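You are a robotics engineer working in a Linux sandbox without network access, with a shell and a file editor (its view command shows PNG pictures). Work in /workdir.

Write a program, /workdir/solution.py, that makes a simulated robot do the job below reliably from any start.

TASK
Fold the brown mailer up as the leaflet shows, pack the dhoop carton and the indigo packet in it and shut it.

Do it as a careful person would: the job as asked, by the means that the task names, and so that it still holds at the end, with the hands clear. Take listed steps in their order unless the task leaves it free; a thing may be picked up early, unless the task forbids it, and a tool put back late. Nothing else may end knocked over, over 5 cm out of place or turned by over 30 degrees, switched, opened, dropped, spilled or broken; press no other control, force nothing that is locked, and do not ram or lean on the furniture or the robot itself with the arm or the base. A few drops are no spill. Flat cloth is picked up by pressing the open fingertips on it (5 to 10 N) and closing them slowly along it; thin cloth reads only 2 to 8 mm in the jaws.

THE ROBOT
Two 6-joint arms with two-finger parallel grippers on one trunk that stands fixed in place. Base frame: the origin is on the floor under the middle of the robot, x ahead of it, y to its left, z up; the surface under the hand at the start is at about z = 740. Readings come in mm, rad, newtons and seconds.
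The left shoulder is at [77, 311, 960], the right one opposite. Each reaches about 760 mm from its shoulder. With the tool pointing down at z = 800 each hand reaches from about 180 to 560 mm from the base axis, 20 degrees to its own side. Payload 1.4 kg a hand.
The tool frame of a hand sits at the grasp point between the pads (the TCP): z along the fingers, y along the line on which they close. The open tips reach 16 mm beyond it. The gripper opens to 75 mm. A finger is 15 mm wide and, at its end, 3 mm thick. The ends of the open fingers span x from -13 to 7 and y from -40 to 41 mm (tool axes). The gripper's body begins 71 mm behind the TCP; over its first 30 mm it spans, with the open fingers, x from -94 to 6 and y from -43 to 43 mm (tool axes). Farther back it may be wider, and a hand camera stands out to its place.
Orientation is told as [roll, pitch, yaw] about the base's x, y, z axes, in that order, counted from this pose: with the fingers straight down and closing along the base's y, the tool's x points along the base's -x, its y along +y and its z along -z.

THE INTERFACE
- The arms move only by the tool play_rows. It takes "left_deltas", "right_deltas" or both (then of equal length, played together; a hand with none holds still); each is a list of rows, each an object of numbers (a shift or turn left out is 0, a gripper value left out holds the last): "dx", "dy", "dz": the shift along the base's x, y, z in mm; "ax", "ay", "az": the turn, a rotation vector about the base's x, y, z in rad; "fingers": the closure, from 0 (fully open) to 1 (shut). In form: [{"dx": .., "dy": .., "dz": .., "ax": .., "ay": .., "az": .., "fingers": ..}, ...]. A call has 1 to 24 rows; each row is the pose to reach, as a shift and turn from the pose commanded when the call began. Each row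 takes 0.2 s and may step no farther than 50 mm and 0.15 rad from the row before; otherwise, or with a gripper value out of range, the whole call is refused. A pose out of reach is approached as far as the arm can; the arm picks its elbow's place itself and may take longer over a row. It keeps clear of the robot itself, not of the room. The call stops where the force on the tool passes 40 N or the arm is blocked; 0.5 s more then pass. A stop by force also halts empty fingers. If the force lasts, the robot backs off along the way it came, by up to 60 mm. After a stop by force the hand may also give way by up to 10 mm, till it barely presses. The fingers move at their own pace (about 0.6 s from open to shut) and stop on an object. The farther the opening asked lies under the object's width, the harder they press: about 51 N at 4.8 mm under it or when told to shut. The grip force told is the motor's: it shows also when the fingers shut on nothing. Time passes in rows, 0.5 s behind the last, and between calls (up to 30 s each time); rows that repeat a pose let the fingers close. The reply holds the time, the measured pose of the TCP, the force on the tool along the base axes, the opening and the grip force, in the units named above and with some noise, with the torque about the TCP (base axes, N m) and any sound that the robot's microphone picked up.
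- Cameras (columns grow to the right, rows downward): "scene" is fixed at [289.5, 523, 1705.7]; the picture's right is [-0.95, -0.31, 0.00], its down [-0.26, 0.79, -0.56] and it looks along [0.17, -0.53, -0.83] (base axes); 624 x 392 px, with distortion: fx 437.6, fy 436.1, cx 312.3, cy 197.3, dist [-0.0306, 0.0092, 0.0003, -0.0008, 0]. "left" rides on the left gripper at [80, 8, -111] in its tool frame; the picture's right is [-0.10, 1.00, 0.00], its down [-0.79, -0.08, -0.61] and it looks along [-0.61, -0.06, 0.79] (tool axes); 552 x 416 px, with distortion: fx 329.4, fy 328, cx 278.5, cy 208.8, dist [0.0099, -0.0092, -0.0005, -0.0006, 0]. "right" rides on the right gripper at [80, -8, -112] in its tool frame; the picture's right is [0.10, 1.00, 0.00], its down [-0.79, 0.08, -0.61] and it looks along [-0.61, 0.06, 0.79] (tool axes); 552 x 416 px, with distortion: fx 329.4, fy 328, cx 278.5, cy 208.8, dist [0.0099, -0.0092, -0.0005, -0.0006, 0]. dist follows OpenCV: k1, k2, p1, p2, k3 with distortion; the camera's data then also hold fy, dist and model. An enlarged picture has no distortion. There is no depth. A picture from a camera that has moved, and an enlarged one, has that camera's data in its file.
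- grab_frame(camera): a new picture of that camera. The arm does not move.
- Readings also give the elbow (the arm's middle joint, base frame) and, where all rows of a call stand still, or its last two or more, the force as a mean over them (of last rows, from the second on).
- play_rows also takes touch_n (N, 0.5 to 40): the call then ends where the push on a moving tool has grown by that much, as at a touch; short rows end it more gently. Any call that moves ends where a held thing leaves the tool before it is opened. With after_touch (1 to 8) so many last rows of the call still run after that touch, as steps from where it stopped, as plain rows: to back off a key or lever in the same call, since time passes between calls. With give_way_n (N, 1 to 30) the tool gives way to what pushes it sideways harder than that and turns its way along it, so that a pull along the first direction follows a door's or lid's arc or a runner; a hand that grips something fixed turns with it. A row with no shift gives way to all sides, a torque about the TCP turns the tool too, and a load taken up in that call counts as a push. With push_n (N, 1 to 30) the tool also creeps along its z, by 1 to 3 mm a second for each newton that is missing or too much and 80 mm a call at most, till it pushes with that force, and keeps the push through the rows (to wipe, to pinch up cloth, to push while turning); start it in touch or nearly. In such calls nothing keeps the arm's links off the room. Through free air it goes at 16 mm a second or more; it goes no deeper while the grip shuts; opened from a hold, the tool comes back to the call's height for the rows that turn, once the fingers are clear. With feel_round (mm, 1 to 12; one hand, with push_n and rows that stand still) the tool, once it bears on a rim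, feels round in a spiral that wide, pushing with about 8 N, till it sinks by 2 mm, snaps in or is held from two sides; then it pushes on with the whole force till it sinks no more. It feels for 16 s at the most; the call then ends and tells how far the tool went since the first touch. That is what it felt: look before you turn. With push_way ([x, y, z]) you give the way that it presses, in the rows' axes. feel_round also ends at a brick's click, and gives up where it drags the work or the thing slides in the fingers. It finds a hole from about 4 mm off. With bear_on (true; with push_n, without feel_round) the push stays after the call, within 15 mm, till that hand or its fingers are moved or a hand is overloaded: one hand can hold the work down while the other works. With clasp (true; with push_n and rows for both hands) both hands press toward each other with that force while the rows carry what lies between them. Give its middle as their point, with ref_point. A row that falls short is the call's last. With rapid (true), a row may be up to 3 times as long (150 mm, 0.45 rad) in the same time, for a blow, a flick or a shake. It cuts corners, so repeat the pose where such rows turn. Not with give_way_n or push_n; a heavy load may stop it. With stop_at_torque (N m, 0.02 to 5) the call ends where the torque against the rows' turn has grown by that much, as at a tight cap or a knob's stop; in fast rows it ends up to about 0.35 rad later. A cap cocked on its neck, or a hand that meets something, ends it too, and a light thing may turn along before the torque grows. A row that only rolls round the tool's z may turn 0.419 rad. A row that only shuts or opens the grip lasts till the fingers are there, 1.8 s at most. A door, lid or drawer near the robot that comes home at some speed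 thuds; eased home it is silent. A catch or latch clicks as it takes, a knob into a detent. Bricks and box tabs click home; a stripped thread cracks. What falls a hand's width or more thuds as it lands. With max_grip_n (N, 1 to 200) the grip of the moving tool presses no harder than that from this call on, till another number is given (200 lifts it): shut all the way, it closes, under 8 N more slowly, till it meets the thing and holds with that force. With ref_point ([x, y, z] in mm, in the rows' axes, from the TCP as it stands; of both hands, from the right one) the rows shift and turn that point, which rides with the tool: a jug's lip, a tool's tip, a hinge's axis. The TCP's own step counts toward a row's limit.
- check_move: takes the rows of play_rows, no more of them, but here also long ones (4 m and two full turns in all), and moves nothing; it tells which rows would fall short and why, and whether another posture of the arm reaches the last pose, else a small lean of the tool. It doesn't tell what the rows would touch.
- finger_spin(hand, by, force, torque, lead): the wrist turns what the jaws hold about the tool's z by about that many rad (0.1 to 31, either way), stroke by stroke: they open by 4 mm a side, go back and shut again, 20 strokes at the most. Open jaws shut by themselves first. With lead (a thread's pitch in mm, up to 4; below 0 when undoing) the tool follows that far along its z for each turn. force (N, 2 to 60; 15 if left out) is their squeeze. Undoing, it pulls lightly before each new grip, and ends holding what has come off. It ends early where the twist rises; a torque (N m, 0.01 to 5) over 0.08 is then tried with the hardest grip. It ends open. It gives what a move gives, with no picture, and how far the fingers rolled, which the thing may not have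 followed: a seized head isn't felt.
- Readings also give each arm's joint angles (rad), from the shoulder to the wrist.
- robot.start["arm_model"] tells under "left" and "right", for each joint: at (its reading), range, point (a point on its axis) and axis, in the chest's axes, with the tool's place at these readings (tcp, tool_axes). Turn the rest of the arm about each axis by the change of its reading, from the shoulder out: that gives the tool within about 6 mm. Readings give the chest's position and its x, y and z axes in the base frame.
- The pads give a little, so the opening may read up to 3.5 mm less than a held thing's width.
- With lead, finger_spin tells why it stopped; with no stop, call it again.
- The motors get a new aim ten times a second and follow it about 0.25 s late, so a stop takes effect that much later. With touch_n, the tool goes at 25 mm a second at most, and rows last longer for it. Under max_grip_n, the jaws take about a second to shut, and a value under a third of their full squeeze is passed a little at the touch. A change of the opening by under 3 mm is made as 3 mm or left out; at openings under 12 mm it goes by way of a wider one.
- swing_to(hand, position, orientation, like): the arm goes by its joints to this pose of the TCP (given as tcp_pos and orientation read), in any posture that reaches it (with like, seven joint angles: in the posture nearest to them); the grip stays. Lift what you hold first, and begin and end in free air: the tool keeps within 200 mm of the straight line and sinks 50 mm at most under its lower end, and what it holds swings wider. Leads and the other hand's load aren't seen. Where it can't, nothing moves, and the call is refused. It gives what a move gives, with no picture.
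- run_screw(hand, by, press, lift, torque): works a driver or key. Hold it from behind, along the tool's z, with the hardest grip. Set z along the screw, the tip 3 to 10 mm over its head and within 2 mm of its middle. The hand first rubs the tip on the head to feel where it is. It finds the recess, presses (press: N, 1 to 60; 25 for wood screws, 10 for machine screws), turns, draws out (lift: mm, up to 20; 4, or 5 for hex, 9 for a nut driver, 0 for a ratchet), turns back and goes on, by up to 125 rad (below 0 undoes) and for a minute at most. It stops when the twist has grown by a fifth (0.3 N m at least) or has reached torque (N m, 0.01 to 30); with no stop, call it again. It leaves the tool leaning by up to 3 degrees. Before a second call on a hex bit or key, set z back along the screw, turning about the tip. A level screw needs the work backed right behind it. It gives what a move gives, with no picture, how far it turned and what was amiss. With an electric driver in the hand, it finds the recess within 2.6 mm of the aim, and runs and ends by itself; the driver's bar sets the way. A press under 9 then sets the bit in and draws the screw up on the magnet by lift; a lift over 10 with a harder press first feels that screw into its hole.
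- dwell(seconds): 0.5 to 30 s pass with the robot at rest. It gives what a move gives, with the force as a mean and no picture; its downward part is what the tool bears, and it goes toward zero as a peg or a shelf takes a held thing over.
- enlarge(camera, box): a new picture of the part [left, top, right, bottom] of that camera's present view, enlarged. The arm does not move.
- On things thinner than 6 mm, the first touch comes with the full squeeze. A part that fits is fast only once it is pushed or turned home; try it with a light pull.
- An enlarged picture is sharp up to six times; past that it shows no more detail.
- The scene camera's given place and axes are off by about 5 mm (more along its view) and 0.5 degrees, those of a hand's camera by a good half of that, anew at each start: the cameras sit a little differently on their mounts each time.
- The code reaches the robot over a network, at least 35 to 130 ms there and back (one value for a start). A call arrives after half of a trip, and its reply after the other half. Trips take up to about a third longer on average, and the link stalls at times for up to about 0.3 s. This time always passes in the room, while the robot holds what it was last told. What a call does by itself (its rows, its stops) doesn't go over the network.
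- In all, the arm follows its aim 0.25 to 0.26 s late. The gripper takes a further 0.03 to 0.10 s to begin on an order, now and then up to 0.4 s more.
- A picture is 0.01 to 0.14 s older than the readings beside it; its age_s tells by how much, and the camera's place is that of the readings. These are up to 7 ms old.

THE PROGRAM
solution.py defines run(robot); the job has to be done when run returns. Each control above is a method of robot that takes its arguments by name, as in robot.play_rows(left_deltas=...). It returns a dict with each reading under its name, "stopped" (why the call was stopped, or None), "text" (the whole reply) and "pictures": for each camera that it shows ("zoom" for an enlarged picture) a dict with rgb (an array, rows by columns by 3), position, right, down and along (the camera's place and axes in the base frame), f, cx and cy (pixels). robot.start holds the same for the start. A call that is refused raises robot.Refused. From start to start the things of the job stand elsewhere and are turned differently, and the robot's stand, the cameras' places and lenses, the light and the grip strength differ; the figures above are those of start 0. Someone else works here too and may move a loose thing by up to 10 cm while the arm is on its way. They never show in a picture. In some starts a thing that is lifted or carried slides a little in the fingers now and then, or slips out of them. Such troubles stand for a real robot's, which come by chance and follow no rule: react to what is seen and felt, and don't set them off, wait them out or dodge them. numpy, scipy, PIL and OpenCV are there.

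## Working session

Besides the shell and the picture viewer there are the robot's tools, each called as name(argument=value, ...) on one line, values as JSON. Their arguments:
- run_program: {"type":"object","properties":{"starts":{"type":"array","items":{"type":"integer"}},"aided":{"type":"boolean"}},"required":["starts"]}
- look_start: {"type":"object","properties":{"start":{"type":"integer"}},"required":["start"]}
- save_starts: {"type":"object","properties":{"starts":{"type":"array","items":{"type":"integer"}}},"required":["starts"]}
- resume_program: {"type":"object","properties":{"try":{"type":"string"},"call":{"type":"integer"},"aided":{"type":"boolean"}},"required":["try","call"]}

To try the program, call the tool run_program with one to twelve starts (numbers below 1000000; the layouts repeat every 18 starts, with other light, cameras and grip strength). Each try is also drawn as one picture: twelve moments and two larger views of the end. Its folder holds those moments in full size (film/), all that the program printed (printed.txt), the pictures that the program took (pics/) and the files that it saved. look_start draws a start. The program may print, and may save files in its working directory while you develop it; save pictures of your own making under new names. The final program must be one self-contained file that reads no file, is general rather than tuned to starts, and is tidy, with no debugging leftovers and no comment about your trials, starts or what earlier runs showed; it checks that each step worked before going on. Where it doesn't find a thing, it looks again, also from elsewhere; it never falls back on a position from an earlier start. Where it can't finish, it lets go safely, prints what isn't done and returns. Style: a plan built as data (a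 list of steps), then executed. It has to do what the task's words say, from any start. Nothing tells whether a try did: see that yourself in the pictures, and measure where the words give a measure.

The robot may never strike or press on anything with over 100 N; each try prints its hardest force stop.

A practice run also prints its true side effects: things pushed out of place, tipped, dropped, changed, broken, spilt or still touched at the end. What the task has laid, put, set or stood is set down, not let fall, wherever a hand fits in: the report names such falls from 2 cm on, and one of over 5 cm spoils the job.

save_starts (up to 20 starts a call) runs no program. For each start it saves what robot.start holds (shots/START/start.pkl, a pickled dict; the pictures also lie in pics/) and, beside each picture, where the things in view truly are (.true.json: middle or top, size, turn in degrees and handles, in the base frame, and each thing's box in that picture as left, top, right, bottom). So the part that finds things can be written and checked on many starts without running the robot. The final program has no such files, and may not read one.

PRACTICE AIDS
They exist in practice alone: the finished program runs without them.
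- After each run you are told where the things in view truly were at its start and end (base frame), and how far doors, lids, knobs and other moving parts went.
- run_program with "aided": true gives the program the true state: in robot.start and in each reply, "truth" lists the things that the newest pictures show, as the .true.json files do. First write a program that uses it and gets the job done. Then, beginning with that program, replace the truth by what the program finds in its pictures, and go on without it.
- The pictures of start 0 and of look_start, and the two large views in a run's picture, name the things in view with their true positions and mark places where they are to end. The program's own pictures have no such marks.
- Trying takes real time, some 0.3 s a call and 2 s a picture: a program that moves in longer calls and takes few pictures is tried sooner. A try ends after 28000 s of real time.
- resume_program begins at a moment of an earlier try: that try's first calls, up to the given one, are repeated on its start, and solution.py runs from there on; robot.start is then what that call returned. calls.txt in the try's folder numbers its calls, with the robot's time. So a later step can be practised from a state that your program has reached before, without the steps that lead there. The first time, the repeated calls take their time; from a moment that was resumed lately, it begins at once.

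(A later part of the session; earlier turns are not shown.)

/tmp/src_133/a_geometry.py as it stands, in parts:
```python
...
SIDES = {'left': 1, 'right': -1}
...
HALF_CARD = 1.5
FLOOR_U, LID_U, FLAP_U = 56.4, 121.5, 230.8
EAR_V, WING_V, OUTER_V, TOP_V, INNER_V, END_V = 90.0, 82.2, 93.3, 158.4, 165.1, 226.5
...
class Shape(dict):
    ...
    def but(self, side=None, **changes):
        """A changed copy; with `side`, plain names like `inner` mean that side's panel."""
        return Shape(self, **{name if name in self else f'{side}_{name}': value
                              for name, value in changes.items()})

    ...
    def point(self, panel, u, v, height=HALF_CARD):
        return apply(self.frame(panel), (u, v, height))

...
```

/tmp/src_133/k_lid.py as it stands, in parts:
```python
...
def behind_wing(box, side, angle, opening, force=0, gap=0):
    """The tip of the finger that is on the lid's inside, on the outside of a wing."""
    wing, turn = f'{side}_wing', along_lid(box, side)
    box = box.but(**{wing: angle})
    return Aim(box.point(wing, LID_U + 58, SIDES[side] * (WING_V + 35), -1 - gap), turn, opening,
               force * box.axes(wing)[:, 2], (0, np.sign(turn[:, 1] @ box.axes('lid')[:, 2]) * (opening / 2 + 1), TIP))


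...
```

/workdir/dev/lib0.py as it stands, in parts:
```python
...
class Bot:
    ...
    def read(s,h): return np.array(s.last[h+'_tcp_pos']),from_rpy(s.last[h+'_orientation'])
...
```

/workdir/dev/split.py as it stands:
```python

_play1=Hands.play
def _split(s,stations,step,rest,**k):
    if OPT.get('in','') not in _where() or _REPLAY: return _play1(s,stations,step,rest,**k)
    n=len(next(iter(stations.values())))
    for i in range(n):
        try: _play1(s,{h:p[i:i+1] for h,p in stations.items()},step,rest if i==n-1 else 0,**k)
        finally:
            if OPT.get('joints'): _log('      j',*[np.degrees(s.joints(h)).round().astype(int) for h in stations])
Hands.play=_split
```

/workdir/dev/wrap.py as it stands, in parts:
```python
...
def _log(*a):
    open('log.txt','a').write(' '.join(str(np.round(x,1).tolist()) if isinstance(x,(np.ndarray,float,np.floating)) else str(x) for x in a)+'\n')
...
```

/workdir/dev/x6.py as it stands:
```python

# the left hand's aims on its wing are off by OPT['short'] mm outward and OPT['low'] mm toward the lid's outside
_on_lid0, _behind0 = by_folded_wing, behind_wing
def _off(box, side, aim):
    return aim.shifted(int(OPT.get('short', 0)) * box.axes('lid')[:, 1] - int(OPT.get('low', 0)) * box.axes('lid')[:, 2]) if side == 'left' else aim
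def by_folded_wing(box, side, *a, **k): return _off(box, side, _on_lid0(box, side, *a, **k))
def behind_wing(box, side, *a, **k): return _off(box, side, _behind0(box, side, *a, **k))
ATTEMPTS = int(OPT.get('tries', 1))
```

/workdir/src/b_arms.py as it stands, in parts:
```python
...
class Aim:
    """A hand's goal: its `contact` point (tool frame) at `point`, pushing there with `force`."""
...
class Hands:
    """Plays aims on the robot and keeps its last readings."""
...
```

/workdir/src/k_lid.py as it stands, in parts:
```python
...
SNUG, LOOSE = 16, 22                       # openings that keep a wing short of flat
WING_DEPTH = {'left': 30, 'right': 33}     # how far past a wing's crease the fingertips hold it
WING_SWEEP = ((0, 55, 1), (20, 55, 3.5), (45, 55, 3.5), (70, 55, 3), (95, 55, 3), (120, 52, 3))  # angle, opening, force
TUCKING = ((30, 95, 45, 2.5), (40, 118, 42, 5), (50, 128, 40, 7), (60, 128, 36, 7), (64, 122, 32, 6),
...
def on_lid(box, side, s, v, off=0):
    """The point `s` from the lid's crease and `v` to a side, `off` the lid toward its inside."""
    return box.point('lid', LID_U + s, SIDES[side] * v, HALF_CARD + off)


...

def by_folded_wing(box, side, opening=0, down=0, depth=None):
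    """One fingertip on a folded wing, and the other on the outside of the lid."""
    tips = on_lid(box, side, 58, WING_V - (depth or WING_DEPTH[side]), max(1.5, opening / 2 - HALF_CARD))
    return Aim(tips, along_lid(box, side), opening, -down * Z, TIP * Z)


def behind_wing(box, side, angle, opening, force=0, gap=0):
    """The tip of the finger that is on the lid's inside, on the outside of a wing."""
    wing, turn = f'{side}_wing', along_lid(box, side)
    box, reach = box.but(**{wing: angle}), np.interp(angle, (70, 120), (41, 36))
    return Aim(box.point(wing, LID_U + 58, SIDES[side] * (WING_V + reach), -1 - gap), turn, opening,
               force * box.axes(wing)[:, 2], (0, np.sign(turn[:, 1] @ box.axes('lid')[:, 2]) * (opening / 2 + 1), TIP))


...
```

resume_program(try="runs/154_start270", call=413, aided=true)

```text
start 270: the program ran to its end; ended at 872 s after 39 calls; force stops 0; side effects: none; picture: runs/161_start270/film.png
truly, at the start (base frame, mm): brown mailer middle [413.0, -31.0, 741.0], turned -110.0 degrees; dhoop carton middle [397.0, 266.0, 749.0], turned -153.0 degrees; brown mailer inside top [417.0, -32.0, 743.0], turned -110.0 degrees; indigo packet middle [637.0, -256.0, 751.0], turned -96.0 degrees; brown mailer right inner wall middle [345.0, -216.0, 741.0], turned to 0.0 degrees (shut 90.0, open 0.0); brown mailer right wall top middle [358.0, -183.0, 741.0], turned to 0.0 degrees (shut 90.0, open 0.0); yellow t-shirt middle [494.0, -860.0, 742.0], its own corners (two of the hem, then the upper outer ends) [[289.0, -1011.0, 742.0], [290.0, -710.0, 743.0], [596.0, -630.0, 743.0], [596.0, -1091.0, 743.0]], the middle of its top edge [674.0, -860.0, 742.0], 100% lying open; brown mailer right outer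 wall middle [370.0, -149.0, 741.0], turned to -0.0 degrees (shut 90.0, open 0.0); brown mailer right back ear middle [456.0, -169.0, 741.0], turned to 0.0 degrees (shut 90.0, open 0.0)
truly, at the end (base frame, mm): brown mailer middle [444.0, -15.0, 741.0], turned -89.0 degrees; brown mailer right wall top middle [445.0, -106.0, 807.0], turned to 89.1 degrees (shut 90.0, open 0.0); brown mailer left wall top middle [443.0, 75.0, 807.0], turned to 87.7 degrees (shut 90.0, open 0.0); brown mailer right lid wing middle [446.0, -96.0, 780.0], turned to 94.2 degrees (shut 90.0, open 0.0); brown mailer left lid wing middle [444.0, 64.0, 780.0], turned to 96.7 degrees (shut 90.0, open 0.0); brown mailer lid middle [444.0, -15.0, 804.0], turned to 91.3 degrees (shut 90.0, open 0.0); brown mailer right front ear middle [413.0, -106.0, 773.0], turned to 89.5 degrees (shut 90.0, open 0.0); brown mailer right inner wall middle [445.0, -102.0, 775.0], turned to 90.3 degrees (shut 90.0, open 0.0); brown mailer right outer wall middle [445.0, -109.0, 774.0], turned to 89.6 degrees (shut 90.0, open 0.0); brown mailer left inner wall middle [443.0, 71.0, 775.0], turned to 91.6 degrees (shut 90.0, open 0.0); brown mailer left front ear middle [411.0, 74.0, 773.0], turned to 89.5 degrees (shut 90.0, open 0.0); brown mailer left outer wall middle [443.0, 78.0, 774.0], turned to 89.6 degrees (shut 90.0, open 0.0); brown mailer front wall middle [387.0, -16.0, 774.0], turned to 89.2 degrees (shut 90.0, open 0.0); brown mailer tuck flap middle [390.0, -16.0, 773.0], turned to 88.3 degrees (shut 90.0, open 0.0); brown mailer back wall middle [500.0, -15.0, 774.0], turned to 91.1 degrees (shut 90.0, open 0.0); mailer leaflet middle [841.0, 19.0, 873.0], turned -89.0 degrees
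truly, parts that move: brown mailer right inner wall turns from 90 (shut) to 0 (open) degrees: 0 at the start, 0 to 90.3 on the way, 90.3 at the end; brown mailer right wall top turns from 90 (shut) to 0 (open) degrees: 0 at the start, 0 to 89.2 on the way, 89.1 at the end; brown mailer right outer wall turns from 90 (shut) to 0 (open) degrees: -0 at the start, -0 to 89.6 on the way, 89.6 at the end; brown mailer right back ear turns from 90 (shut) to 0 (open) degrees: 0 at the start, 0 to 89.5 on the way, 89.5 at the end; brown mailer left lid wing turns from 90 (shut) to 0 (open) degrees: 1.8 at the start, 0.9 to 137.2 on the way, 96.7 at the end; brown mailer left wall top turns from 90 (shut) to 0 (open) degrees: 87.9 at the start, 87.7 to 87.9 on the way, 87.7 at the end; brown mailer lid turns from 90 (shut) to 0 (open) degrees: 38.1 at the start, 10.9 to 91.3 on the way, 91.3 at the end; brown mailer left inner wall turns from 90 (shut) to 0 (open) degrees: 91.5 at the start, 91.5 to 91.6 on the way, 91.6 at the end
```

```bash
cd /workdir && ./rw; ./b "runs/154_start270:fold the wings" moves=1 spy=2 in=sweep_wings +dev/x6.py short=-6
```

```text
== fold the wings call 413 t=793 real 0
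 spy 447,-5,-0 y-2.8 L=14 | mv 418 r [84,-115,136] e [1,2,2] w55.0 g0
 spy 445,-5,0 y-3.3 L=13 lw=2 rw=149 | mv 420 r [30,-54,118] e [0,-2,-3] w22.2 g1 l [37,67,132] e [-1,-2,4] w2.2 g51
 spy 445,-3,0 y-3.4 L=11 rw=147 | mv 424 l [85,127,136] e [1,0,2] w55.2 g0
 spy 443,-4,0 y-1.8 L=11 lw=137 rw=148 | mv 426 l [30,63,118] e [0,2,-2] w21.1 g0 r [30,-53,120] e [0,-1,0] w22.0 g0
 look 430 fold_wings q0.75 n299 err[4.2 1.7 0.0] 442,-9,0 y-2.9 L=12(-3) lw=128 rw=94
== shut the lid call 430 t=823 real 85
 look 437 shut_lid/tuck_flap_in q0.85 n200 err[3.6 -0.3 -0.6] 447,-13,-0 y1.1 L=68(-3) lw=127(+28) rw=94
 look 452 shut_lid q0.84 n508 err[2.4 0.6 -0.4] 444,-15,-0 y0.6 L=91 lw=97 rw=94
end real 187
resume runs/154_start270 413 fold the wings
```

resume_program(try="runs/154_start270", call=413, aided=true)

```text
start 270: the program ran to its end; ended at 831 s after 22 calls; force stops 0; side effects: none; picture: runs/162_start270/film.png
truly, at the start (base frame, mm): brown mailer middle [413.0, -31.0, 741.0], turned -110.0 degrees; dhoop carton middle [397.0, 266.0, 749.0], turned -153.0 degrees; brown mailer inside top [417.0, -32.0, 743.0], turned -110.0 degrees; indigo packet middle [637.0, -256.0, 751.0], turned -96.0 degrees; brown mailer right inner wall middle [345.0, -216.0, 741.0], turned to 0.0 degrees (shut 90.0, open 0.0); brown mailer right wall top middle [358.0, -183.0, 741.0], turned to 0.0 degrees (shut 90.0, open 0.0); yellow t-shirt middle [494.0, -860.0, 742.0], its own corners (two of the hem, then the upper outer ends) [[289.0, -1011.0, 742.0], [290.0, -710.0, 743.0], [596.0, -630.0, 743.0], [596.0, -1091.0, 743.0]], the middle of its top edge [674.0, -860.0, 742.0], 100% lying open; brown mailer right outer wall middle [370.0, -149.0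, 741.0], turned to -0.0 degrees (shut 90.0, open 0.0); brown mailer right back ear middle [456.0, -169.0, 741.0], turned to 0.0 degrees (shut 90.0, open 0.0)
truly, at the end (base frame, mm): brown mailer middle [425.0, -7.0, 741.0], turned -81.0 degrees; dhoop carton middle [423.0, -6.0, 752.0], turned 100.0 degrees; brown mailer inside top [429.0, -7.0, 743.0], turned -81.0 degrees; indigo packet middle [427.0, -13.0, 772.0], turned -82.0 degrees; brown mailer tuck flap middle [437.0, -5.0, 927.0], turned to 55.6 degrees (shut 90.0, open 0.0); brown mailer right lid wing middle [460.0, -83.0, 857.0], turned to 94.9 degrees (shut 90.0, open 0.0); brown mailer left lid wing middle [449.0, 103.0, 860.0], turned to 15.9 degrees (shut 90.0, open 0.0); brown mailer lid middle [471.0, 0.0, 861.0], turned to 8.0 degrees (shut 90.0, open 0.0); brown mailer right wall top middle [438.0, -96.0, 807.0], turned to 89.2 degrees (shut 90.0, open 0.0); brown mailer right inner wall middle [438.0, -93.0, 775.0], turned to 90.2 degrees (shut 90.0, open 0.0); brown mailer right outer wall middle [439.0, -100.0, 774.0], turned to 89.6 degrees (shut 90.0, open 0.0); brown mailer right front ear middle [407.0, -101.0, 773.0], turned to 89.5 degrees (shut 90.0, open 0.0); brown mailer right back ear middle [469.0, -92.0, 772.0], turned to 89.5 degrees (shut 90.0, open 0.0); brown mailer left wall top middle [411.0, 82.0, 807.0], turned to 87.8 degrees (shut 90.0, open 0.0); brown mailer front wall middle [369.0, -16.0, 774.0], turned to 89.5 degrees (shut 90.0, open 0.0); brown mailer back wall middle [480.0, 1.0, 774.0], turned to 91.0 degrees (shut 90.0, open 0.0)
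truly, parts that move: brown mailer right inner wall turns from 90 (shut) to 0 (open) degrees: 0 at the start, 0 to 90.2 on the way, 90.2 at the end; brown mailer right wall top turns from 90 (shut) to 0 (open) degrees: 0 at the start, 0 to 89.2 on the way, 89.2 at the end; brown mailer right outer wall turns from 90 (shut) to 0 (open) degrees: -0 at the start, -0 to 89.6 on the way, 89.6 at the end; brown mailer right back ear turns from 90 (shut) to 0 (open) degrees: 0 at the start, 0 to 89.5 on the way, 89.5 at the end; brown mailer left lid wing turns from 90 (shut) to 0 (open) degrees: 1.8 at the start, 0.6 to 15.9 on the way, 15.9 at the end; brown mailer left wall top turns from 90 (shut) to 0 (open) degrees: 87.9 at the start, 87.8 to 87.9 on the way, 87.8 at the end; brown mailer lid turns from 90 (shut) to 0 (open) degrees: 38.1 at the start, 8 to 38.1 on the way, 8 at the end; brown mailer left inner wall turns from 90 (shut) to 0 (open) degrees: 91.5 at the start, 91.5 to 91.6 on the way, 91.6 at the end
```

```bash
cd /workdir && ./rw
```

```text
== fold the wings call 413 t=793 real 0
 spy 448,-5,0 y-2.8 L=14 | mv 418 r [84,-116,136] e [0,2,2] w55.0 g0
 spy 444,-6,0 y-3.3 L=13 rw=150 | mv 420 r [30,-53,118] e [0,-1,-2] w22.2 g1 l [36,66,132] e [-2,-3,4] w2.2 g51
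 spy 445,-4,0 y-3.4 L=12 rw=148 | mv 424 l [85,111,136] e [1,0,2] w55.2 g0
 spy 427,-8,-0 y6.8 L=12 lw=16 rw=151 | mv 426 l [38,52,124] e [8,5,4] w22.0 g0 r [27,-54,118] e [-3,-2,-2] w21.8 g1
 look 430 fold_wings q0.75 n297 err[4.8 1.0 -0.3] 425,-7,-0 y8.5 L=11 lw=16(+133) rw=95
!! fold the wings: the left hand is not on its wing
!! Not done: fold the wings; shut the lid
end real 100
```

```bash
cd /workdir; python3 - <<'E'
p='/workdir/src/k_lid.py'; s=open(p).read()
def sub(a,b):
    global s
    assert s.count(a)==1,a
    s=s.replace(a,b)
sub('''def by_folded_wing(box, side, opening=0, down=0, depth=30):
    """One fingertip on a folded wing, `depth` past its crease, and the other on the outside of the lid."""
    tips = on_lid(box, side, 58, WING_V - depth, max(1.5, opening / 2 - HALF_CARD))''','''def by_folded_wing(box, side, opening=0, down=0, depth=None):
    """One fingertip on a folded wing, and the other on the outside of the lid."""
    tips = on_lid(box, side, 58, WING_V - (depth or WING_DEPTH[side]), max(1.5, opening / 2 - HALF_CARD))''')
sub("WING_SWEEP = ((0","WING_DEPTH = {'left': 30, 'right': 33}     # how far past a wing's crease the fingertips hold it\nWING_SWEEP = ((0")
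sub('''    box = box.but(**{wing: angle})
    return Aim(box.point(wing, LID_U + 58, SIDES[side] * (WING_V + 35), -1 - gap), turn, opening,''','''    box, reach = box.but(**{wing: angle}), np.interp(angle, (70, 120), (41, 36))
    return Aim(box.point(wing, LID_U + 58, SIDES[side] * (WING_V + reach), -1 - gap), turn, opening,''')
open(p,'w').write(s)
E
diff keep/src_153/k_lid.py src/k_lid.py; grep -n "wing" src/a_geometry.py; ./b "runs/154_start270:fold the wings" moves=1 spy=2 in=sweep_wings "stop=shut the lid" +dev/x6.py short=-8
```

```text
48,49c48,49
<     box = box.but(**{wing: angle})
<     return Aim(box.point(wing, LID_U + 58, SIDES[side] * (WING_V + 35), -1 - gap), turn, opening,
---
>     box, reach = box.but(**{wing: angle}), np.interp(angle, (70, 120), (41, 36))
>     return Aim(box.point(wing, LID_U + 58, SIDES[side] * (WING_V + reach), -1 - gap), turn, opening,
156,158c156,158
<     """Three aims: the fingertips work their way well onto a wing that is nearly folded, and ease off."""
<     snug = by_folded_wing(box, side, SNUG)
<     return [replace(snug, force=2.5 * snug.turn[:, 2]), snug, by_folded_wing(box, side, LOOSE)]
---
>     """Three aims: a fingertip goes well over a wing that is past square, only then closes on it, and eases off."""
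>     past, snug, loose = (by_folded_wing(box, side, opening) for opening in (42, SNUG, LOOSE))
>     return [replace(past, force=3.5 * past.turn[:, 2]), replace(snug, force=2.5 * snug.turn[:, 2]), loose]
68:def swing(turn, centre):
121:    wing = [(123.5, WING_V), (125, 91), (129, 101), (135.5, 110), (144, 118.5), (155, 127.5),
127:                ('wing', 'lid', wing),
166:        frames = [self.ground @ pose(about(X, self['roll']), self['z'] * Z) @ swing(about(Y, self['pitch']), pivot)]
170:            frames.append(frames[INDEX[panel.parent]] @ swing(turn, vec(*panel.crease, HALF_CARD)))
resume runs/154_start270 413 fold the wings
```

resume_program(try="runs/154_start270", call=413, aided=true)

```text
start 270: the program ran to its end; ended at 824 s after 17 calls; force stops 0; side effects: order box lid is still touched; order box left dust is still touched; picture: runs/163_start270/film.png
truly, at the start (base frame, mm): brown mailer middle [413.0, -31.0, 741.0], turned -110.0 degrees; dhoop carton middle [397.0, 266.0, 749.0], turned -153.0 degrees; brown mailer inside top [417.0, -32.0, 743.0], turned -110.0 degrees; indigo packet middle [637.0, -256.0, 751.0], turned -96.0 degrees; brown mailer right inner wall middle [345.0, -216.0, 741.0], turned to 0.0 degrees (shut 90.0, open 0.0); brown mailer right wall top middle [358.0, -183.0, 741.0], turned to 0.0 degrees (shut 90.0, open 0.0); yellow t-shirt middle [494.0, -860.0, 742.0], its own corners (two of the hem, then the upper outer ends) [[289.0, -1011.0, 742.0], [290.0, -710.0, 743.0], [596.0, -630.0, 743.0], [596.0, -1091.0, 743.0]], the middle of its top edge [674.0, -860.0, 742.0], 100% lying open; brown mailer right outer wall middle [370.0, -149.0, 741.0], turned to -0.0 degrees (shut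 90.0, open 0.0); brown mailer right back ear middle [456.0, -169.0, 741.0], turned to 0.0 degrees (shut 90.0, open 0.0)
truly, at the end (base frame, mm): brown mailer middle [441.0, -4.0, 741.0], turned -93.0 degrees; dhoop carton middle [441.0, -3.0, 752.0], turned 89.0 degrees; brown mailer inside top [445.0, -5.0, 743.0], turned -93.0 degrees; indigo packet middle [442.0, -11.0, 772.0], turned -92.0 degrees; brown mailer left lid wing middle [478.0, 54.0, 858.0], turned to 153.9 degrees (shut 90.0, open 0.0); brown mailer lid middle [486.0, -7.0, 860.0], turned to 10.6 degrees (shut 90.0, open 0.0); brown mailer left wall top middle [446.0, 86.0, 807.0], turned to 87.8 degrees (shut 90.0, open 0.0); brown mailer tuck flap middle [448.0, -5.0, 925.0], turned to 55.7 degrees (shut 90.0, open 0.0); brown mailer left inner wall middle [445.0, 82.0, 775.0], turned to 91.5 degrees (shut 90.0, open 0.0); brown mailer left outer wall middle [446.0, 89.0, 774.0], turned to 89.6 degrees (shut 90.0, open 0.0); brown mailer right lid wing middle [458.0, -85.0, 856.0], turned to 96.8 degrees (shut 90.0, open 0.0); brown mailer back wall middle [497.0, -7.0, 774.0], turned to 90.8 degrees (shut 90.0, open 0.0); brown mailer left front ear middle [414.0, 87.0, 773.0], turned to 89.5 degrees (shut 90.0, open 0.0); brown mailer front wall middle [384.0, -1.0, 774.0], turned to 89.5 degrees (shut 90.0, open 0.0); brown mailer right wall top middle [436.0, -94.0, 807.0], turned to 89.2 degrees (shut 90.0, open 0.0); brown mailer right inner wall middle [436.0, -91.0, 775.0], turned to 90.1 degrees (shut 90.0, open 0.0)
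truly, parts that move: brown mailer right inner wall turns from 90 (shut) to 0 (open) degrees: 0 at the start, 0 to 90.1 on the way, 90.1 at the end; brown mailer right wall top turns from 90 (shut) to 0 (open) degrees: 0 at the start, 0 to 89.2 on the way, 89.2 at the end; brown mailer right outer wall turns from 90 (shut) to 0 (open) degrees: -0 at the start, -0 to 89.6 on the way, 89.6 at the end; brown mailer right back ear turns from 90 (shut) to 0 (open) degrees: 0 at the start, 0 to 89.5 on the way, 89.5 at the end; brown mailer left lid wing turns from 90 (shut) to 0 (open) degrees: 1.8 at the start, 0.9 to 154.8 on the way, 153.9 at the end; brown mailer left wall top turns from 90 (shut) to 0 (open) degrees: 87.9 at the start, 87.8 to 87.9 on the way, 87.8 at the end; brown mailer lid turns from 90 (shut) to 0 (open) degrees: 38.1 at the start, 9.8 to 38.1 on the way, 10.6 at the end; brown mailer left inner wall turns from 90 (shut) to 0 (open) degrees: 91.5 at the start, 91.5 to 91.5 on the way, 91.5 at the end
```

```bash
cd /workdir && ./rw; ./b "runs/154_start270:fold the wings" moves=1 spy=2 in=sweep_wings "stop=shut the lid" +dev/x6.py short=9
```

```text
== fold the wings call 413 t=793 real 0
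 spy 447,-5,-0 y-2.8 L=14 | mv 418 r [84,-121,137] e [0,2,2] w55.0 g0
 spy 446,-5,0 y-3.3 L=14 lw=2 rw=152 | mv 420 r [30,-50,119] e [0,-1,-1] w22.4 g1 l [37,66,132] e [-1,-2,4] w2.2 g51
 spy 445,-4,-0 y-3.4 L=12 rw=150 | mv 424 l [84,115,135] e [1,0,1] w55.2 g0
 spy 441,-4,-0 y-2.3 L=10 lw=155 rw=153 | mv 426 l [30,45,119] e [0,1,-2] w22.0 g1 r [31,-51,121] e [0,-1,1] w22.7 g1
 look 430 fold_wings q0.67 n237 err[4.2 2.7 -0.1] 441,-4,0 y-2.9 L=11 lw=154(-11) rw=97
stopped
end real 88
resume runs/154_start270 413 fold the wings
```

resume_program(try="runs/154_start270", call=413, aided=true)

```text
start 270: the program ran to its end; ended at 824 s after 17 calls; force stops 0; side effects: order box lid is still touched; order box left dust is still touched; picture: runs/164_start270/film.png
truly, at the start (base frame, mm): brown mailer middle [413.0, -31.0, 741.0], turned -110.0 degrees; dhoop carton middle [397.0, 266.0, 749.0], turned -153.0 degrees; brown mailer inside top [417.0, -32.0, 743.0], turned -110.0 degrees; indigo packet middle [637.0, -256.0, 751.0], turned -96.0 degrees; brown mailer right inner wall middle [345.0, -216.0, 741.0], turned to 0.0 degrees (shut 90.0, open 0.0); brown mailer right wall top middle [358.0, -183.0, 741.0], turned to 0.0 degrees (shut 90.0, open 0.0); yellow t-shirt middle [494.0, -860.0, 742.0], its own corners (two of the hem, then the upper outer ends) [[289.0, -1011.0, 742.0], [290.0, -710.0, 743.0], [596.0, -630.0, 743.0], [596.0, -1091.0, 743.0]], the middle of its top edge [674.0, -860.0, 742.0], 100% lying open; brown mailer right outer wall middle [370.0, -149.0, 741.0], turned to -0.0 degrees (shut 90.0, open 0.0); brown mailer right back ear middle [456.0, -169.0, 741.0], turned to 0.0 degrees (shut 90.0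, open 0.0)
truly, at the end (base frame, mm): brown mailer middle [443.0, -10.0, 741.0], turned -93.0 degrees; dhoop carton middle [442.0, -8.0, 752.0], turned 88.0 degrees; brown mailer inside top [447.0, -10.0, 743.0], turned -93.0 degrees; indigo packet middle [444.0, -15.0, 772.0], turned -93.0 degrees; brown mailer left lid wing middle [471.0, 57.0, 856.0], turned to 124.0 degrees (shut 90.0, open 0.0); brown mailer left wall top middle [448.0, 80.0, 807.0], turned to 87.8 degrees (shut 90.0, open 0.0); brown mailer lid middle [487.0, -13.0, 860.0], turned to 11.4 degrees (shut 90.0, open 0.0); brown mailer left inner wall middle [448.0, 76.0, 775.0], turned to 91.6 degrees (shut 90.0, open 0.0); brown mailer left outer wall middle [448.0, 83.0, 774.0], turned to 89.6 degrees (shut 90.0, open 0.0); brown mailer tuck flap middle [449.0, -11.0, 925.0], turned to 55.7 degrees (shut 90.0, open 0.0); brown mailer right lid wing middle [460.0, -91.0, 855.0], turned to 96.5 degrees (shut 90.0, open 0.0); brown mailer left front ear middle [416.0, 81.0, 773.0], turned to 89.5 degrees (shut 90.0, open 0.0); brown mailer back wall middle [499.0, -13.0, 774.0], turned to 90.8 degrees (shut 90.0, open 0.0); brown mailer right wall top middle [438.0, -100.0, 807.0], turned to 89.2 degrees (shut 90.0, open 0.0); brown mailer front wall middle [387.0, -7.0, 774.0], turned to 89.5 degrees (shut 90.0, open 0.0); brown mailer right inner wall middle [439.0, -97.0, 775.0], turned to 90.2 degrees (shut 90.0, open 0.0)
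truly, parts that move: brown mailer right inner wall turns from 90 (shut) to 0 (open) degrees: 0 at the start, 0 to 90.2 on the way, 90.2 at the end; brown mailer right wall top turns from 90 (shut) to 0 (open) degrees: 0 at the start, 0 to 89.2 on the way, 89.2 at the end; brown mailer right outer wall turns from 90 (shut) to 0 (open) degrees: -0 at the start, -0 to 89.6 on the way, 89.6 at the end; brown mailer right back ear turns from 90 (shut) to 0 (open) degrees: 0 at the start, 0 to 89.5 on the way, 89.5 at the end; brown mailer left lid wing turns from 90 (shut) to 0 (open) degrees: 1.8 at the start, 0.8 to 133.8 on the way, 124 at the end; brown mailer left wall top turns from 90 (shut) to 0 (open) degrees: 87.9 at the start, 87.8 to 87.9 on the way, 87.8 at the end; brown mailer lid turns from 90 (shut) to 0 (open) degrees: 38.1 at the start, 11.4 to 38.1 on the way, 11.4 at the end; brown mailer left inner wall turns from 90 (shut) to 0 (open) degrees: 91.5 at the start, 91.5 to 91.6 on the way, 91.6 at the end
```

```bash
cd /workdir && ./rw
```

```text
== fold the wings call 413 t=793 real 0
 spy 448,-5,-0 y-2.8 L=14 | mv 418 r [83,-121,136] e [0,2,2] w55.0 g0
 spy 445,-5,0 y-2.9 L=13 rw=152 | mv 420 r [31,-50,119] e [1,-1,-2] w22.4 g0 l [37,67,132] e [-1,-2,4] w2.2 g51
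 spy 446,-3,-0 y-3.3 L=12 rw=150 | mv 424 l [85,132,136] e [1,0,2] w55.2 g0
 spy 444,-5,-0 y-2.8 L=12 lw=134 rw=151 | mv 426 l [31,63,119] e [1,2,-1] w22.0 g0 r [30,-50,120] e [0,-1,-1] w21.6 g0
 look 430 fold_wings q0.76 n306 err[3.7 1.9 -0.1] 443,-10,-0 y-2.9 L=11(-3) lw=124 rw=96
stopped
end real 79
```

```bash
cd /workdir && for r in 156 160 161 163 164; do echo $r $(grep -A2 -E "^425 " runs/${r}_*/calls.txt | tr '\n' ' '); done; head -3 runs/164_*/calls.txt; cat > dev/x7.py <<'E'

_rows0 = Hands.rows_through
def _rows(s, stations, step):
    rows = _rows0(s, stations, step)
    if 'sweep_wings' in ' '.join(x.name for x in _tb.extract_stack()) and len(next(iter(stations.values()))) > 3:
        _log('   rows', {h: [(None if o is None else round(o)) for _, o in r] for h, r in rows.items()})
    return rows
Hands.rows_through = _rows
E
sed -n 1,40p dev/dry2.py | cut -c1-200
```

```text
156 425 813.4 s play_rows 426 813.6 s grab_frame 427 815.3 s play_rows
160 425 814.2 s play_rows 426 814.3 s grab_frame 427 816.0 s play_rows
161 425 814.4 s play_rows 426 814.5 s grab_frame 427 816.2 s play_rows
163 425 815.5 s play_rows 426 815.6 s grab_frame 427 817.2 s play_rows
164 425 815.0 s play_rows 426 815.1 s grab_frame 427 816.8 s play_rows
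1 3.0 s play_rows
2 3.1 s grab_frame
3 8.0 s play_rows
"""dry run of solution.py (dev build) with a perfect robot: python3 dev/dry2.py 5 7 ..."""
import sys,os,json,pickle,numpy as np
sys.path.insert(0,'/workdir/dev'); import geo
np.set_printoptions(suppress=True,linewidth=200,precision=0)
def one(n,verbose):
    st=pickle.load(open(f'/workdir/shots/{n}/start.pkl','rb')); T={}
    for c in('scene','left','right'):
        for t in json.load(open(f'/workdir/shots/{n}/pics/000_{c}.true.json'))['things']: T[t['name']]=t
    g={'__name__':'solx'}; exec(compile(open('/workdir/solution.py').read(),'solution.py','exec'),g); G=type('G',(),{k:staticmethod(v) if callable(v) and not isinstance(v,type) else v for k,v in g.ite
    m=T['brown mailer']; blank=G.Shape.flat(x=m['centre'][0],y=m['centre'][1],yaw=m['yaw']+90); out={}; low=[]; ext=[-1e9]
    class Fake:
        Refused=ValueError; dry=True
        def __init__(s):
            s.start=st; s.r=dict(st,text='',stopped=None); s.A={h:G.Arm(h,st) for h in G.SIDES}; s.K={h:geo.Kin(st['arm_model'][h],geo.A(0,0,960.2)) for h in s.A}
            s.q={h:a.home for h,a in s.A.items()}; s.c={h:a.tool for h,a in s.A.items()}; s.step=''; s.job=None; s.w={h:75 for h in s.A}; s.free=False; s.n=0
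        def place(s,job):
            s.r=dict(job.hands.readings,text=''); s.c=dict(job.hands.commanded); s.q={h:job.hands.joints(h) for h in s.A}; s.w={h:job.hands.opening(h) for h in s.A}
        def note(s,k,v,info=''):
            if 'hits' in k and '-h' not in sys.argv: return
            key=(s.step,g['_where']().split('/')[-1] if verbose else '',k)
            if key not in out or v<out[key][0]: out[key]=(v,info,s.n)
        def play_rows(s,**k):
            tr_={}; s.n+=1; H=[h for h in s.A if h+'_deltas' in k]; base=dict(s.c); s.r=dict(s.r,text='heard: click, click' if 'side wall' in s.step else ''); job=s.job
            for i in range(len(k[H[0]+'_deltas'])):
                for h in H:
                    d=k[h+'_deltas'][i]; a=s.A[h]; P=G.nudged(base[h],np.array([d[x] for x in('dx','dy','dz','ax','ay','az')])); df=G.difference(P,s.c[h]); s.c[h]=P
                    assert np.linalg.norm(df[:3])<50 and np.linalg.norm(df[3:])<.15
                    q0=s.q[h]; s.q[h],e=a.inverse(P,s.q[h]); tr_.setdefault(h,[]).append(np.degrees(np.r_[s.q[h],abs(s.q[h]-q0).max()])); s.r[h+'_tcp_pos']=P[:3,3]; s.r[h+'_orientation']=geo.to_rpy(P[
                    if 'fingers' in d: s.w[h]=s.r[h+'_width']=75*(1-d['fingers'])
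                    if e>1: s.note('IK '+h[0],-e)
                    mm=np.degrees(np.minimum(s.q[h]-a.low,a.high-s.q[h]))
                    if mm.min()<3: s.note('lim %sj%d'%(h[0],mm.argmin()+1),mm.min())
                    C=G.apply(a.forward(s.q[h]+a.offsets),geo.cl(s.w[h])[0]); far=job.room[1] if job.room else blank.outline()[:,0].max()
                    if (v:=(far+15+.68*(C[:,2]-740)-C[:,0])[C[:,2]<1010].min(initial=99))<10: s.note('leaflet '+h[0],v)
                    if job.room: low.append((s.step,C[C[:,2]<768]))
                    if s.free and '-h' in sys.argv:
                        if (v:=C[:,2].min()-740)<28: s.note('low '+h[0],v)
                        box=job.box if job.room else blank
                        for nm,p in G.PANELS.items():
                            e_,z=geo.pdist(G.apply(np.linalg.inv(box.frame(nm)),C),p.outline)
```

```bash
cd /workdir && for st in 16 20; do sed -i -E "s/hands.move\(sweeps, step=[0-9]+\)/hands.move(sweeps, step=$st)/" src/k_lid.py; ./b +dev/x7.py; rm -f log.txt /tmp/log.txt; OMP_NUM_THREADS=1 python3 dev/dry2.py 0 2>&1 | tail -8 | cut -c1-200; find . /tmp -maxdepth 2 -name log.txt -newer solution.py | head -2 | xargs grep -h " rows" | cut -c1-300; done; sed -n 40,200p dev/dry2.py | grep -n "log\|chdir" | cut -c1-200
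```

```text
--- 0: 316 calls 
  see that the dhoop carton is out of the way: [put (180, 15, 0) [360. 330. 740.] 0]
  see that the indigo packet is out of the way: [put (0, 0, 10) [ 555. -330.  740.] 0]
  fold up the front wall: [lim lj4 3]
  pack the dhoop carton: [put (180, 15, 0) [385. -16. 743.] 0]
  pack the indigo packet: [put (0, 0, 0) [385. -16. 761.] 0]
   rows {'right': [55, 55, 55, 55, 55, 55, 55, 55, 55, 52, 52, 42, 42, 42, 16, 22], 'left': [0, 0, 0, 0, 0, 0, 0, 0, 0, 0, 0, 0, 0, 0, 0, 0]}
   rows {'left': [55, 55, 55, 55, 55, 55, 55, 55, 55, 52, 52, 42, 42, 16, 22], 'right': [0, 0, 0, 0, 0, 0, 0, 0, 0, 0, 0, 0, 0, 0, 22]}
--- 0: 316 calls 
  see that the dhoop carton is out of the way: [put (180, 15, 0) [360. 330. 740.] 0]
  see that the indigo packet is out of the way: [put (0, 0, 10) [ 555. -330.  740.] 0]
  fold up the front wall: [lim lj4 3]
  pack the dhoop carton: [put (180, 15, 0) [385. -16. 743.] 0]
  pack the indigo packet: [put (0, 0, 0) [385. -16. 761.] 0]
   rows {'right': [55, 55, 55, 55, 55, 55, 55, 52, 42, 42, 16, 22], 'left': [0, 0, 0, 0, 0, 0, 0, 0, 0, 0, 0, 0]}
   rows {'left': [55, 55, 55, 55, 55, 55, 55, 52, 42, 42, 16, 22], 'right': [0, 0, 0, 0, 0, 0, 0, 0, 0, 0, 0, 22]}
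18:    d=f'/tmp/dry{n}'; os.makedirs(d,exist_ok=True); os.chdir(d); open('log.txt','w'); g['run'](f)
19:    L=open('log.txt').read(); txt=f'--- {n}: {f.n} calls '+(L[L.index('CRASH'):].split('\n')[0] if 'CRASH' in L else ''); last=Nonefind: ‘/tmp/bash_tool_2995b00c-7a86-4a45-bd02-e719df0d6f93’: Permission denied
find: ‘/tmp/bash_tool_2995b00c-7a86-4a45-bd02-e719df0d6f93’: Permission denied
```

```bash
cd /workdir && grep -n "hands.move(sweeps" src/k_lid.py; ./b "runs/154_start270:fold the wings" moves=1 spy=2 in=sweep_wings "stop=shut the lid" +dev/x6.py short=8
```

```text
172:    hands.move(sweeps, step=20)
resume runs/154_start270 413 fold the wings
```

resume_program(try="runs/154_start270", call=413, aided=true)

```text
start 270: the program ran to its end; ended at 822 s after 17 calls; force stops 0; side effects: order box lid is still touched; order box left dust is still touched; picture: runs/165_start270/film.png
truly, at the start (base frame, mm): brown mailer middle [413.0, -31.0, 741.0], turned -110.0 degrees; dhoop carton middle [397.0, 266.0, 749.0], turned -153.0 degrees; brown mailer inside top [417.0, -32.0, 743.0], turned -110.0 degrees; indigo packet middle [637.0, -256.0, 751.0], turned -96.0 degrees; brown mailer right inner wall middle [345.0, -216.0, 741.0], turned to 0.0 degrees (shut 90.0, open 0.0); brown mailer right wall top middle [358.0, -183.0, 741.0], turned to 0.0 degrees (shut 90.0, open 0.0); yellow t-shirt middle [494.0, -860.0, 742.0], its own corners (two of the hem, then the upper outer ends) [[289.0, -1011.0, 742.0], [290.0, -710.0, 743.0], [596.0, -630.0, 743.0], [596.0, -1091.0, 743.0]], the middle of its top edge [674.0, -860.0, 742.0], 100% lying open; brown mailer right outer wall middle [370.0, -149.0, 741.0], turned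 to -0.0 degrees (shut 90.0, open 0.0); brown mailer right back ear middle [456.0, -169.0, 741.0], turned to 0.0 degrees (shut 90.0, open 0.0)
truly, at the end (base frame, mm): brown mailer middle [443.0, -5.0, 741.0], turned -93.0 degrees; dhoop carton middle [442.0, -3.0, 752.0], turned 89.0 degrees; brown mailer inside top [447.0, -5.0, 743.0], turned -93.0 degrees; indigo packet middle [443.0, -11.0, 772.0], turned -92.0 degrees; brown mailer left lid wing middle [475.0, 58.0, 857.0], turned to 136.2 degrees (shut 90.0, open 0.0); brown mailer left wall top middle [448.0, 85.0, 807.0], turned to 87.8 degrees (shut 90.0, open 0.0); brown mailer lid middle [487.0, -7.0, 860.0], turned to 10.4 degrees (shut 90.0, open 0.0); brown mailer left inner wall middle [447.0, 81.0, 775.0], turned to 91.6 degrees (shut 90.0, open 0.0); brown mailer left outer wall middle [448.0, 88.0, 774.0], turned to 89.6 degrees (shut 90.0, open 0.0); brown mailer tuck flap middle [450.0, -5.0, 925.0], turned to 55.8 degrees (shut 90.0, open 0.0); brown mailer right lid wing middle [460.0, -86.0, 856.0], turned to 94.5 degrees (shut 90.0, open 0.0); brown mailer left front ear middle [416.0, 87.0, 773.0], turned to 89.5 degrees (shut 90.0, open 0.0); brown mailer back wall middle [499.0, -8.0, 774.0], turned to 90.8 degrees (shut 90.0, open 0.0); brown mailer right wall top middle [438.0, -95.0, 807.0], turned to 89.2 degrees (shut 90.0, open 0.0); brown mailer front wall middle [386.0, -2.0, 774.0], turned to 89.5 degrees (shut 90.0, open 0.0); brown mailer right inner wall middle [438.0, -91.0, 775.0], turned to 90.2 degrees (shut 90.0, open 0.0)
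truly, parts that move: brown mailer right inner wall turns from 90 (shut) to 0 (open) degrees: 0 at the start, 0 to 90.2 on the way, 90.2 at the end; brown mailer right wall top turns from 90 (shut) to 0 (open) degrees: 0 at the start, 0 to 89.2 on the way, 89.2 at the end; brown mailer right outer wall turns from 90 (shut) to 0 (open) degrees: -0 at the start, -0 to 89.6 on the way, 89.6 at the end; brown mailer right back ear turns from 90 (shut) to 0 (open) degrees: 0 at the start, 0 to 89.5 on the way, 89.5 at the end; brown mailer left lid wing turns from 90 (shut) to 0 (open) degrees: 1.8 at the start, 0.8 to 139.3 on the way, 136.2 at the end; brown mailer left wall top turns from 90 (shut) to 0 (open) degrees: 87.9 at the start, 87.8 to 87.9 on the way, 87.8 at the end; brown mailer lid turns from 90 (shut) to 0 (open) degrees: 38.1 at the start, 10.1 to 38.1 on the way, 10.4 at the end; brown mailer left inner wall turns from 90 (shut) to 0 (open) degrees: 91.5 at the start, 91.5 to 91.6 on the way, 91.6 at the end
```

```bash
cd /workdir && ./rw; ./b "runs/154_start270:fold the wings" moves=1 spy=2 in=sweep_wings +dev/x6.py short=-7
```

```text
== fold the wings call 413 t=793 real 0
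 spy 448,-5,-0 y-2.8 L=14 | mv 418 r [83,-121,136] e [0,2,2] w55.0 g0
 spy 446,-5,0 y-2.9 L=13 rw=149 | mv 420 r [30,-51,117] e [0,-2,-3] w22.2 g1 l [38,67,132] e [1,-2,4] w2.2 g51
 spy 446,-3,0 y-4.0 L=11 rw=148 | mv 424 l [84,132,136] e [0,0,2] w55.2 g0
 spy 443,-3,-0 y-2.9 L=10 lw=139 rw=149 | mv 426 l [30,61,118] e [0,1,-2] w22.4 g1 r [29,-50,119] e [-1,-1,-1] w22.2 g1
 look 430 fold_wings q0.71 n252 err[3.9 2.0 -0.2] 443,-5,-0 y-3.0 L=10(-3) lw=136(+7) rw=94
stopped
end real 71
resume runs/154_start270 413 fold the wings
```

resume_program(try="runs/154_start270", call=413, aided=true)

```text
start 270: the program ran to its end; ended at 869 s after 37 calls; force stops 0; side effects: none; picture: runs/166_start270/film.png
truly, at the start (base frame, mm): brown mailer middle [413.0, -31.0, 741.0], turned -110.0 degrees; dhoop carton middle [397.0, 266.0, 749.0], turned -153.0 degrees; brown mailer inside top [417.0, -32.0, 743.0], turned -110.0 degrees; indigo packet middle [637.0, -256.0, 751.0], turned -96.0 degrees; brown mailer right inner wall middle [345.0, -216.0, 741.0], turned to 0.0 degrees (shut 90.0, open 0.0); brown mailer right wall top middle [358.0, -183.0, 741.0], turned to 0.0 degrees (shut 90.0, open 0.0); yellow t-shirt middle [494.0, -860.0, 742.0], its own corners (two of the hem, then the upper outer ends) [[289.0, -1011.0, 742.0], [290.0, -710.0, 743.0], [596.0, -630.0, 743.0], [596.0, -1091.0, 743.0]], the middle of its top edge [674.0, -860.0, 742.0], 100% lying open; brown mailer right outer wall middle [370.0, -149.0, 741.0], turned to -0.0 degrees (shut 90.0, open 0.0); brown mailer right back ear middle [456.0, -169.0, 741.0], turned to 0.0 degrees (shut 90.0, open 0.0)
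truly, at the end (base frame, mm): brown mailer middle [446.0, 43.0, 741.0], turned -64.0 degrees; dhoop carton middle [439.0, 38.0, 752.0], turned 118.0 degrees; brown mailer inside top [449.0, 45.0, 743.0], turned -64.0 degrees; indigo packet middle [444.0, 32.0, 772.0], turned -63.0 degrees; brown mailer left lid wing middle [420.0, 115.0, 844.0], turned to 103.4 degrees (shut 90.0, open 0.0); brown mailer tuck flap middle [424.0, 32.0, 896.0], turned to 75.7 degrees (shut 90.0, open 0.0); brown mailer lid middle [472.0, 56.0, 855.0], turned to 28.2 degrees (shut 90.0, open 0.0); brown mailer left wall top middle [406.0, 124.0, 807.0], turned to 87.7 degrees (shut 90.0, open 0.0); brown mailer right lid wing middle [489.0, -25.0, 843.0], turned to 94.7 degrees (shut 90.0, open 0.0); brown mailer left inner wall middle [407.0, 120.0, 775.0], turned to 91.6 degrees (shut 90.0, open 0.0); brown mailer right wall top middle [486.0, -38.0, 807.0], turned to 89.1 degrees (shut 90.0, open 0.0); brown mailer left outer wall middle [404.0, 127.0, 774.0], turned to 89.6 degrees (shut 90.0, open 0.0); brown mailer right front ear middle [457.0, -52.0, 773.0], turned to 89.5 degrees (shut 90.0, open 0.0); brown mailer back wall middle [496.0, 68.0, 774.0], turned to 90.4 degrees (shut 90.0, open 0.0); brown mailer right outer wall middle [487.0, -41.0, 774.0], turned to 89.6 degrees (shut 90.0, open 0.0); brown mailer right inner wall middle [484.0, -35.0, 775.0], turned to 90.3 degrees (shut 90.0, open 0.0)
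truly, parts that move: brown mailer right inner wall turns from 90 (shut) to 0 (open) degrees: 0 at the start, 0 to 90.3 on the way, 90.3 at the end; brown mailer right wall top turns from 90 (shut) to 0 (open) degrees: 0 at the start, 0 to 89.2 on the way, 89.1 at the end; brown mailer right outer wall turns from 90 (shut) to 0 (open) degrees: -0 at the start, -0 to 89.6 on the way, 89.6 at the end; brown mailer right back ear turns from 90 (shut) to 0 (open) degrees: 0 at the start, 0 to 89.5 on the way, 89.5 at the end; brown mailer left lid wing turns from 90 (shut) to 0 (open) degrees: 1.8 at the start, 0.9 to 172 on the way, 103.4 at the end; brown mailer left wall top turns from 90 (shut) to 0 (open) degrees: 87.9 at the start, 87.7 to 87.9 on the way, 87.7 at the end; brown mailer lid turns from 90 (shut) to 0 (open) degrees: 38.1 at the start, 10 to 72.4 on the way, 28.2 at the end; brown mailer left inner wall turns from 90 (shut) to 0 (open) degrees: 91.5 at the start, 91.5 to 91.6 on the way, 91.6 at the end
```

```bash
cd /workdir && ./rw
```

```text
== fold the wings call 413 t=793 real 0
 spy 447,-5,-0 y-2.8 L=14 | mv 418 r [84,-121,137] e [0,2,2] w55.0 g0
 spy 445,-5,0 y-2.9 L=13 rw=152 | mv 420 r [31,-51,119] e [1,-1,-1] w22.2 g1 l [37,66,132] e [-1,-2,4] w2.2 g51
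 spy 446,-4,-0 y-3.0 L=12 rw=149 | mv 424 l [84,116,136] e [1,0,1] w55.2 g0
 spy 441,-3,-0 y-1.8 L=10 lw=156 rw=149 | mv 426 l [30,44,118] e [0,-1,-2] w21.6 g0 r [30,-50,120] e [0,-1,0] w21.8 g1
 look 430 fold_wings q0.67 n250 err[4.5 2.2 -0.1] 441,-4,-0 y-2.9 L=10(-3) lw=155(-10) rw=95
== shut the lid call 430 t=822 real 83
 look 436 shut_lid/tuck_flap_in q0.83 n156 err[4.0 1.6 -0.7] 416,-8,-0 y-9.3 L=67 lw=157 rw=95(+3)
!! shut the lid: the tuck flap is not in yet
 look 439 shut_lid/stand_lid_up q0.67 n259 err[6.0 2.4 -0.3] 434,-5,-0 y1.3 p2 r-0 L=14(-3) lw=172(-17) rw=95
 look 445 shut_lid/tuck_flap_in q0.79 n204 err[4.0 -0.9 -0.6] 440,-4,-0 y13.9 L=60(-3) lw=160(-5) rw=95(-4)
!! shut the lid: the tuck flap did not go in
!! Not done: shut the lid
end real 193
```

```bash
cd /workdir; for r in 159 166 161; do sed -n '/== shut the lid/,$p' runs/${r}_*/log.txt | sed -E 's/ (l|r)(t|i|o|fe|be)=[^ ]*//g' | cut -c1-190; done; ./b "runs/166_start270:shut the lid" moves=1 spy=2 in=tuck_flap_in +dev/split.py +dev/x6.py short=-7; ls runs/166_*/pics | grep png | sort -n | tail -8
```

```text
== shut the lid call 430 t=822 real 80
 look 436 shut_lid/tuck_flap_in q0.81 n154 err[3.6 0.7 -0.5] 437,1,-0 y-4.7 p0 r0 F=90(+16) B=91 L=69 T=54 lw=162(-8) rw=94
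!! shut the lid: the tuck flap is not in yet
 look 439 shut_lid/stand_lid_up q0.68 n246 err[6.0 1.8 -0.6] 440,-2,-0 y1.0 p2 r-0 F=90(+17) B=90 L=16(-3) T=54 lw=172(-17) rw=94
 look 445 shut_lid/tuck_flap_in q0.83 n209 err[4.2 -1.3 -0.6] 449,3,-0 y13.3 p-0 r0 F=89(+5) B=91 L=64(-3) T=105(-4) lw=164(-9) rw=94
 look 460 shut_lid q0.83 n442 err[2.1 -2.0 -0.5] 448,2,-0 y13.2 p0 r-0 F=89(+5) L=91 T=88 lw=103(-7) rw=94
end real 231
== shut the lid call 430 t=822 real 83
 look 436 shut_lid/tuck_flap_in q0.83 n156 err[4.0 1.6 -0.7] 416,-8,-0 y-9.3 p0 r-0 F=90(+15) B=91 L=67 T=56 lw=157 rw=95(+3)
!! shut the lid: the tuck flap is not in yet
 look 439 shut_lid/stand_lid_up q0.67 n259 err[6.0 2.4 -0.3] 434,-5,-0 y1.3 p2 r-0 F=90(+21) B=90 L=14(-3) T=56 lw=172(-17) rw=95
 look 445 shut_lid/tuck_flap_in q0.79 n204 err[4.0 -0.9 -0.6] 440,-4,-0 y13.9 p0 r-0 F=89(+3) B=91 L=60(-3) T=106 lw=160(-5) rw=95(-4)
!! shut the lid: the tuck flap did not go in
!! Not done: shut the lid
end real 193
== shut the lid call 430 t=823 real 85
 look 437 shut_lid/tuck_flap_in q0.85 n200 err[3.6 -0.3 -0.6] 447,-13,-0 y1.1 p-0 r-0 F=89(+3) B=91 L=68(-3) T=104(-8) lw=127(+28) rw=94
 look 452 shut_lid q0.84 n508 err[2.4 0.6 -0.4] 444,-15,-0 y0.6 p0 r-0 F=89(-4) L=91 T=88 lw=97 rw=94
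end real 187
resume runs/166_start270 430 shut the lid
469_scene.png
471_scene.png
475_scene.png
477_scene.png
481_right.png
487_right.png
490_right.png
497_right.png
```

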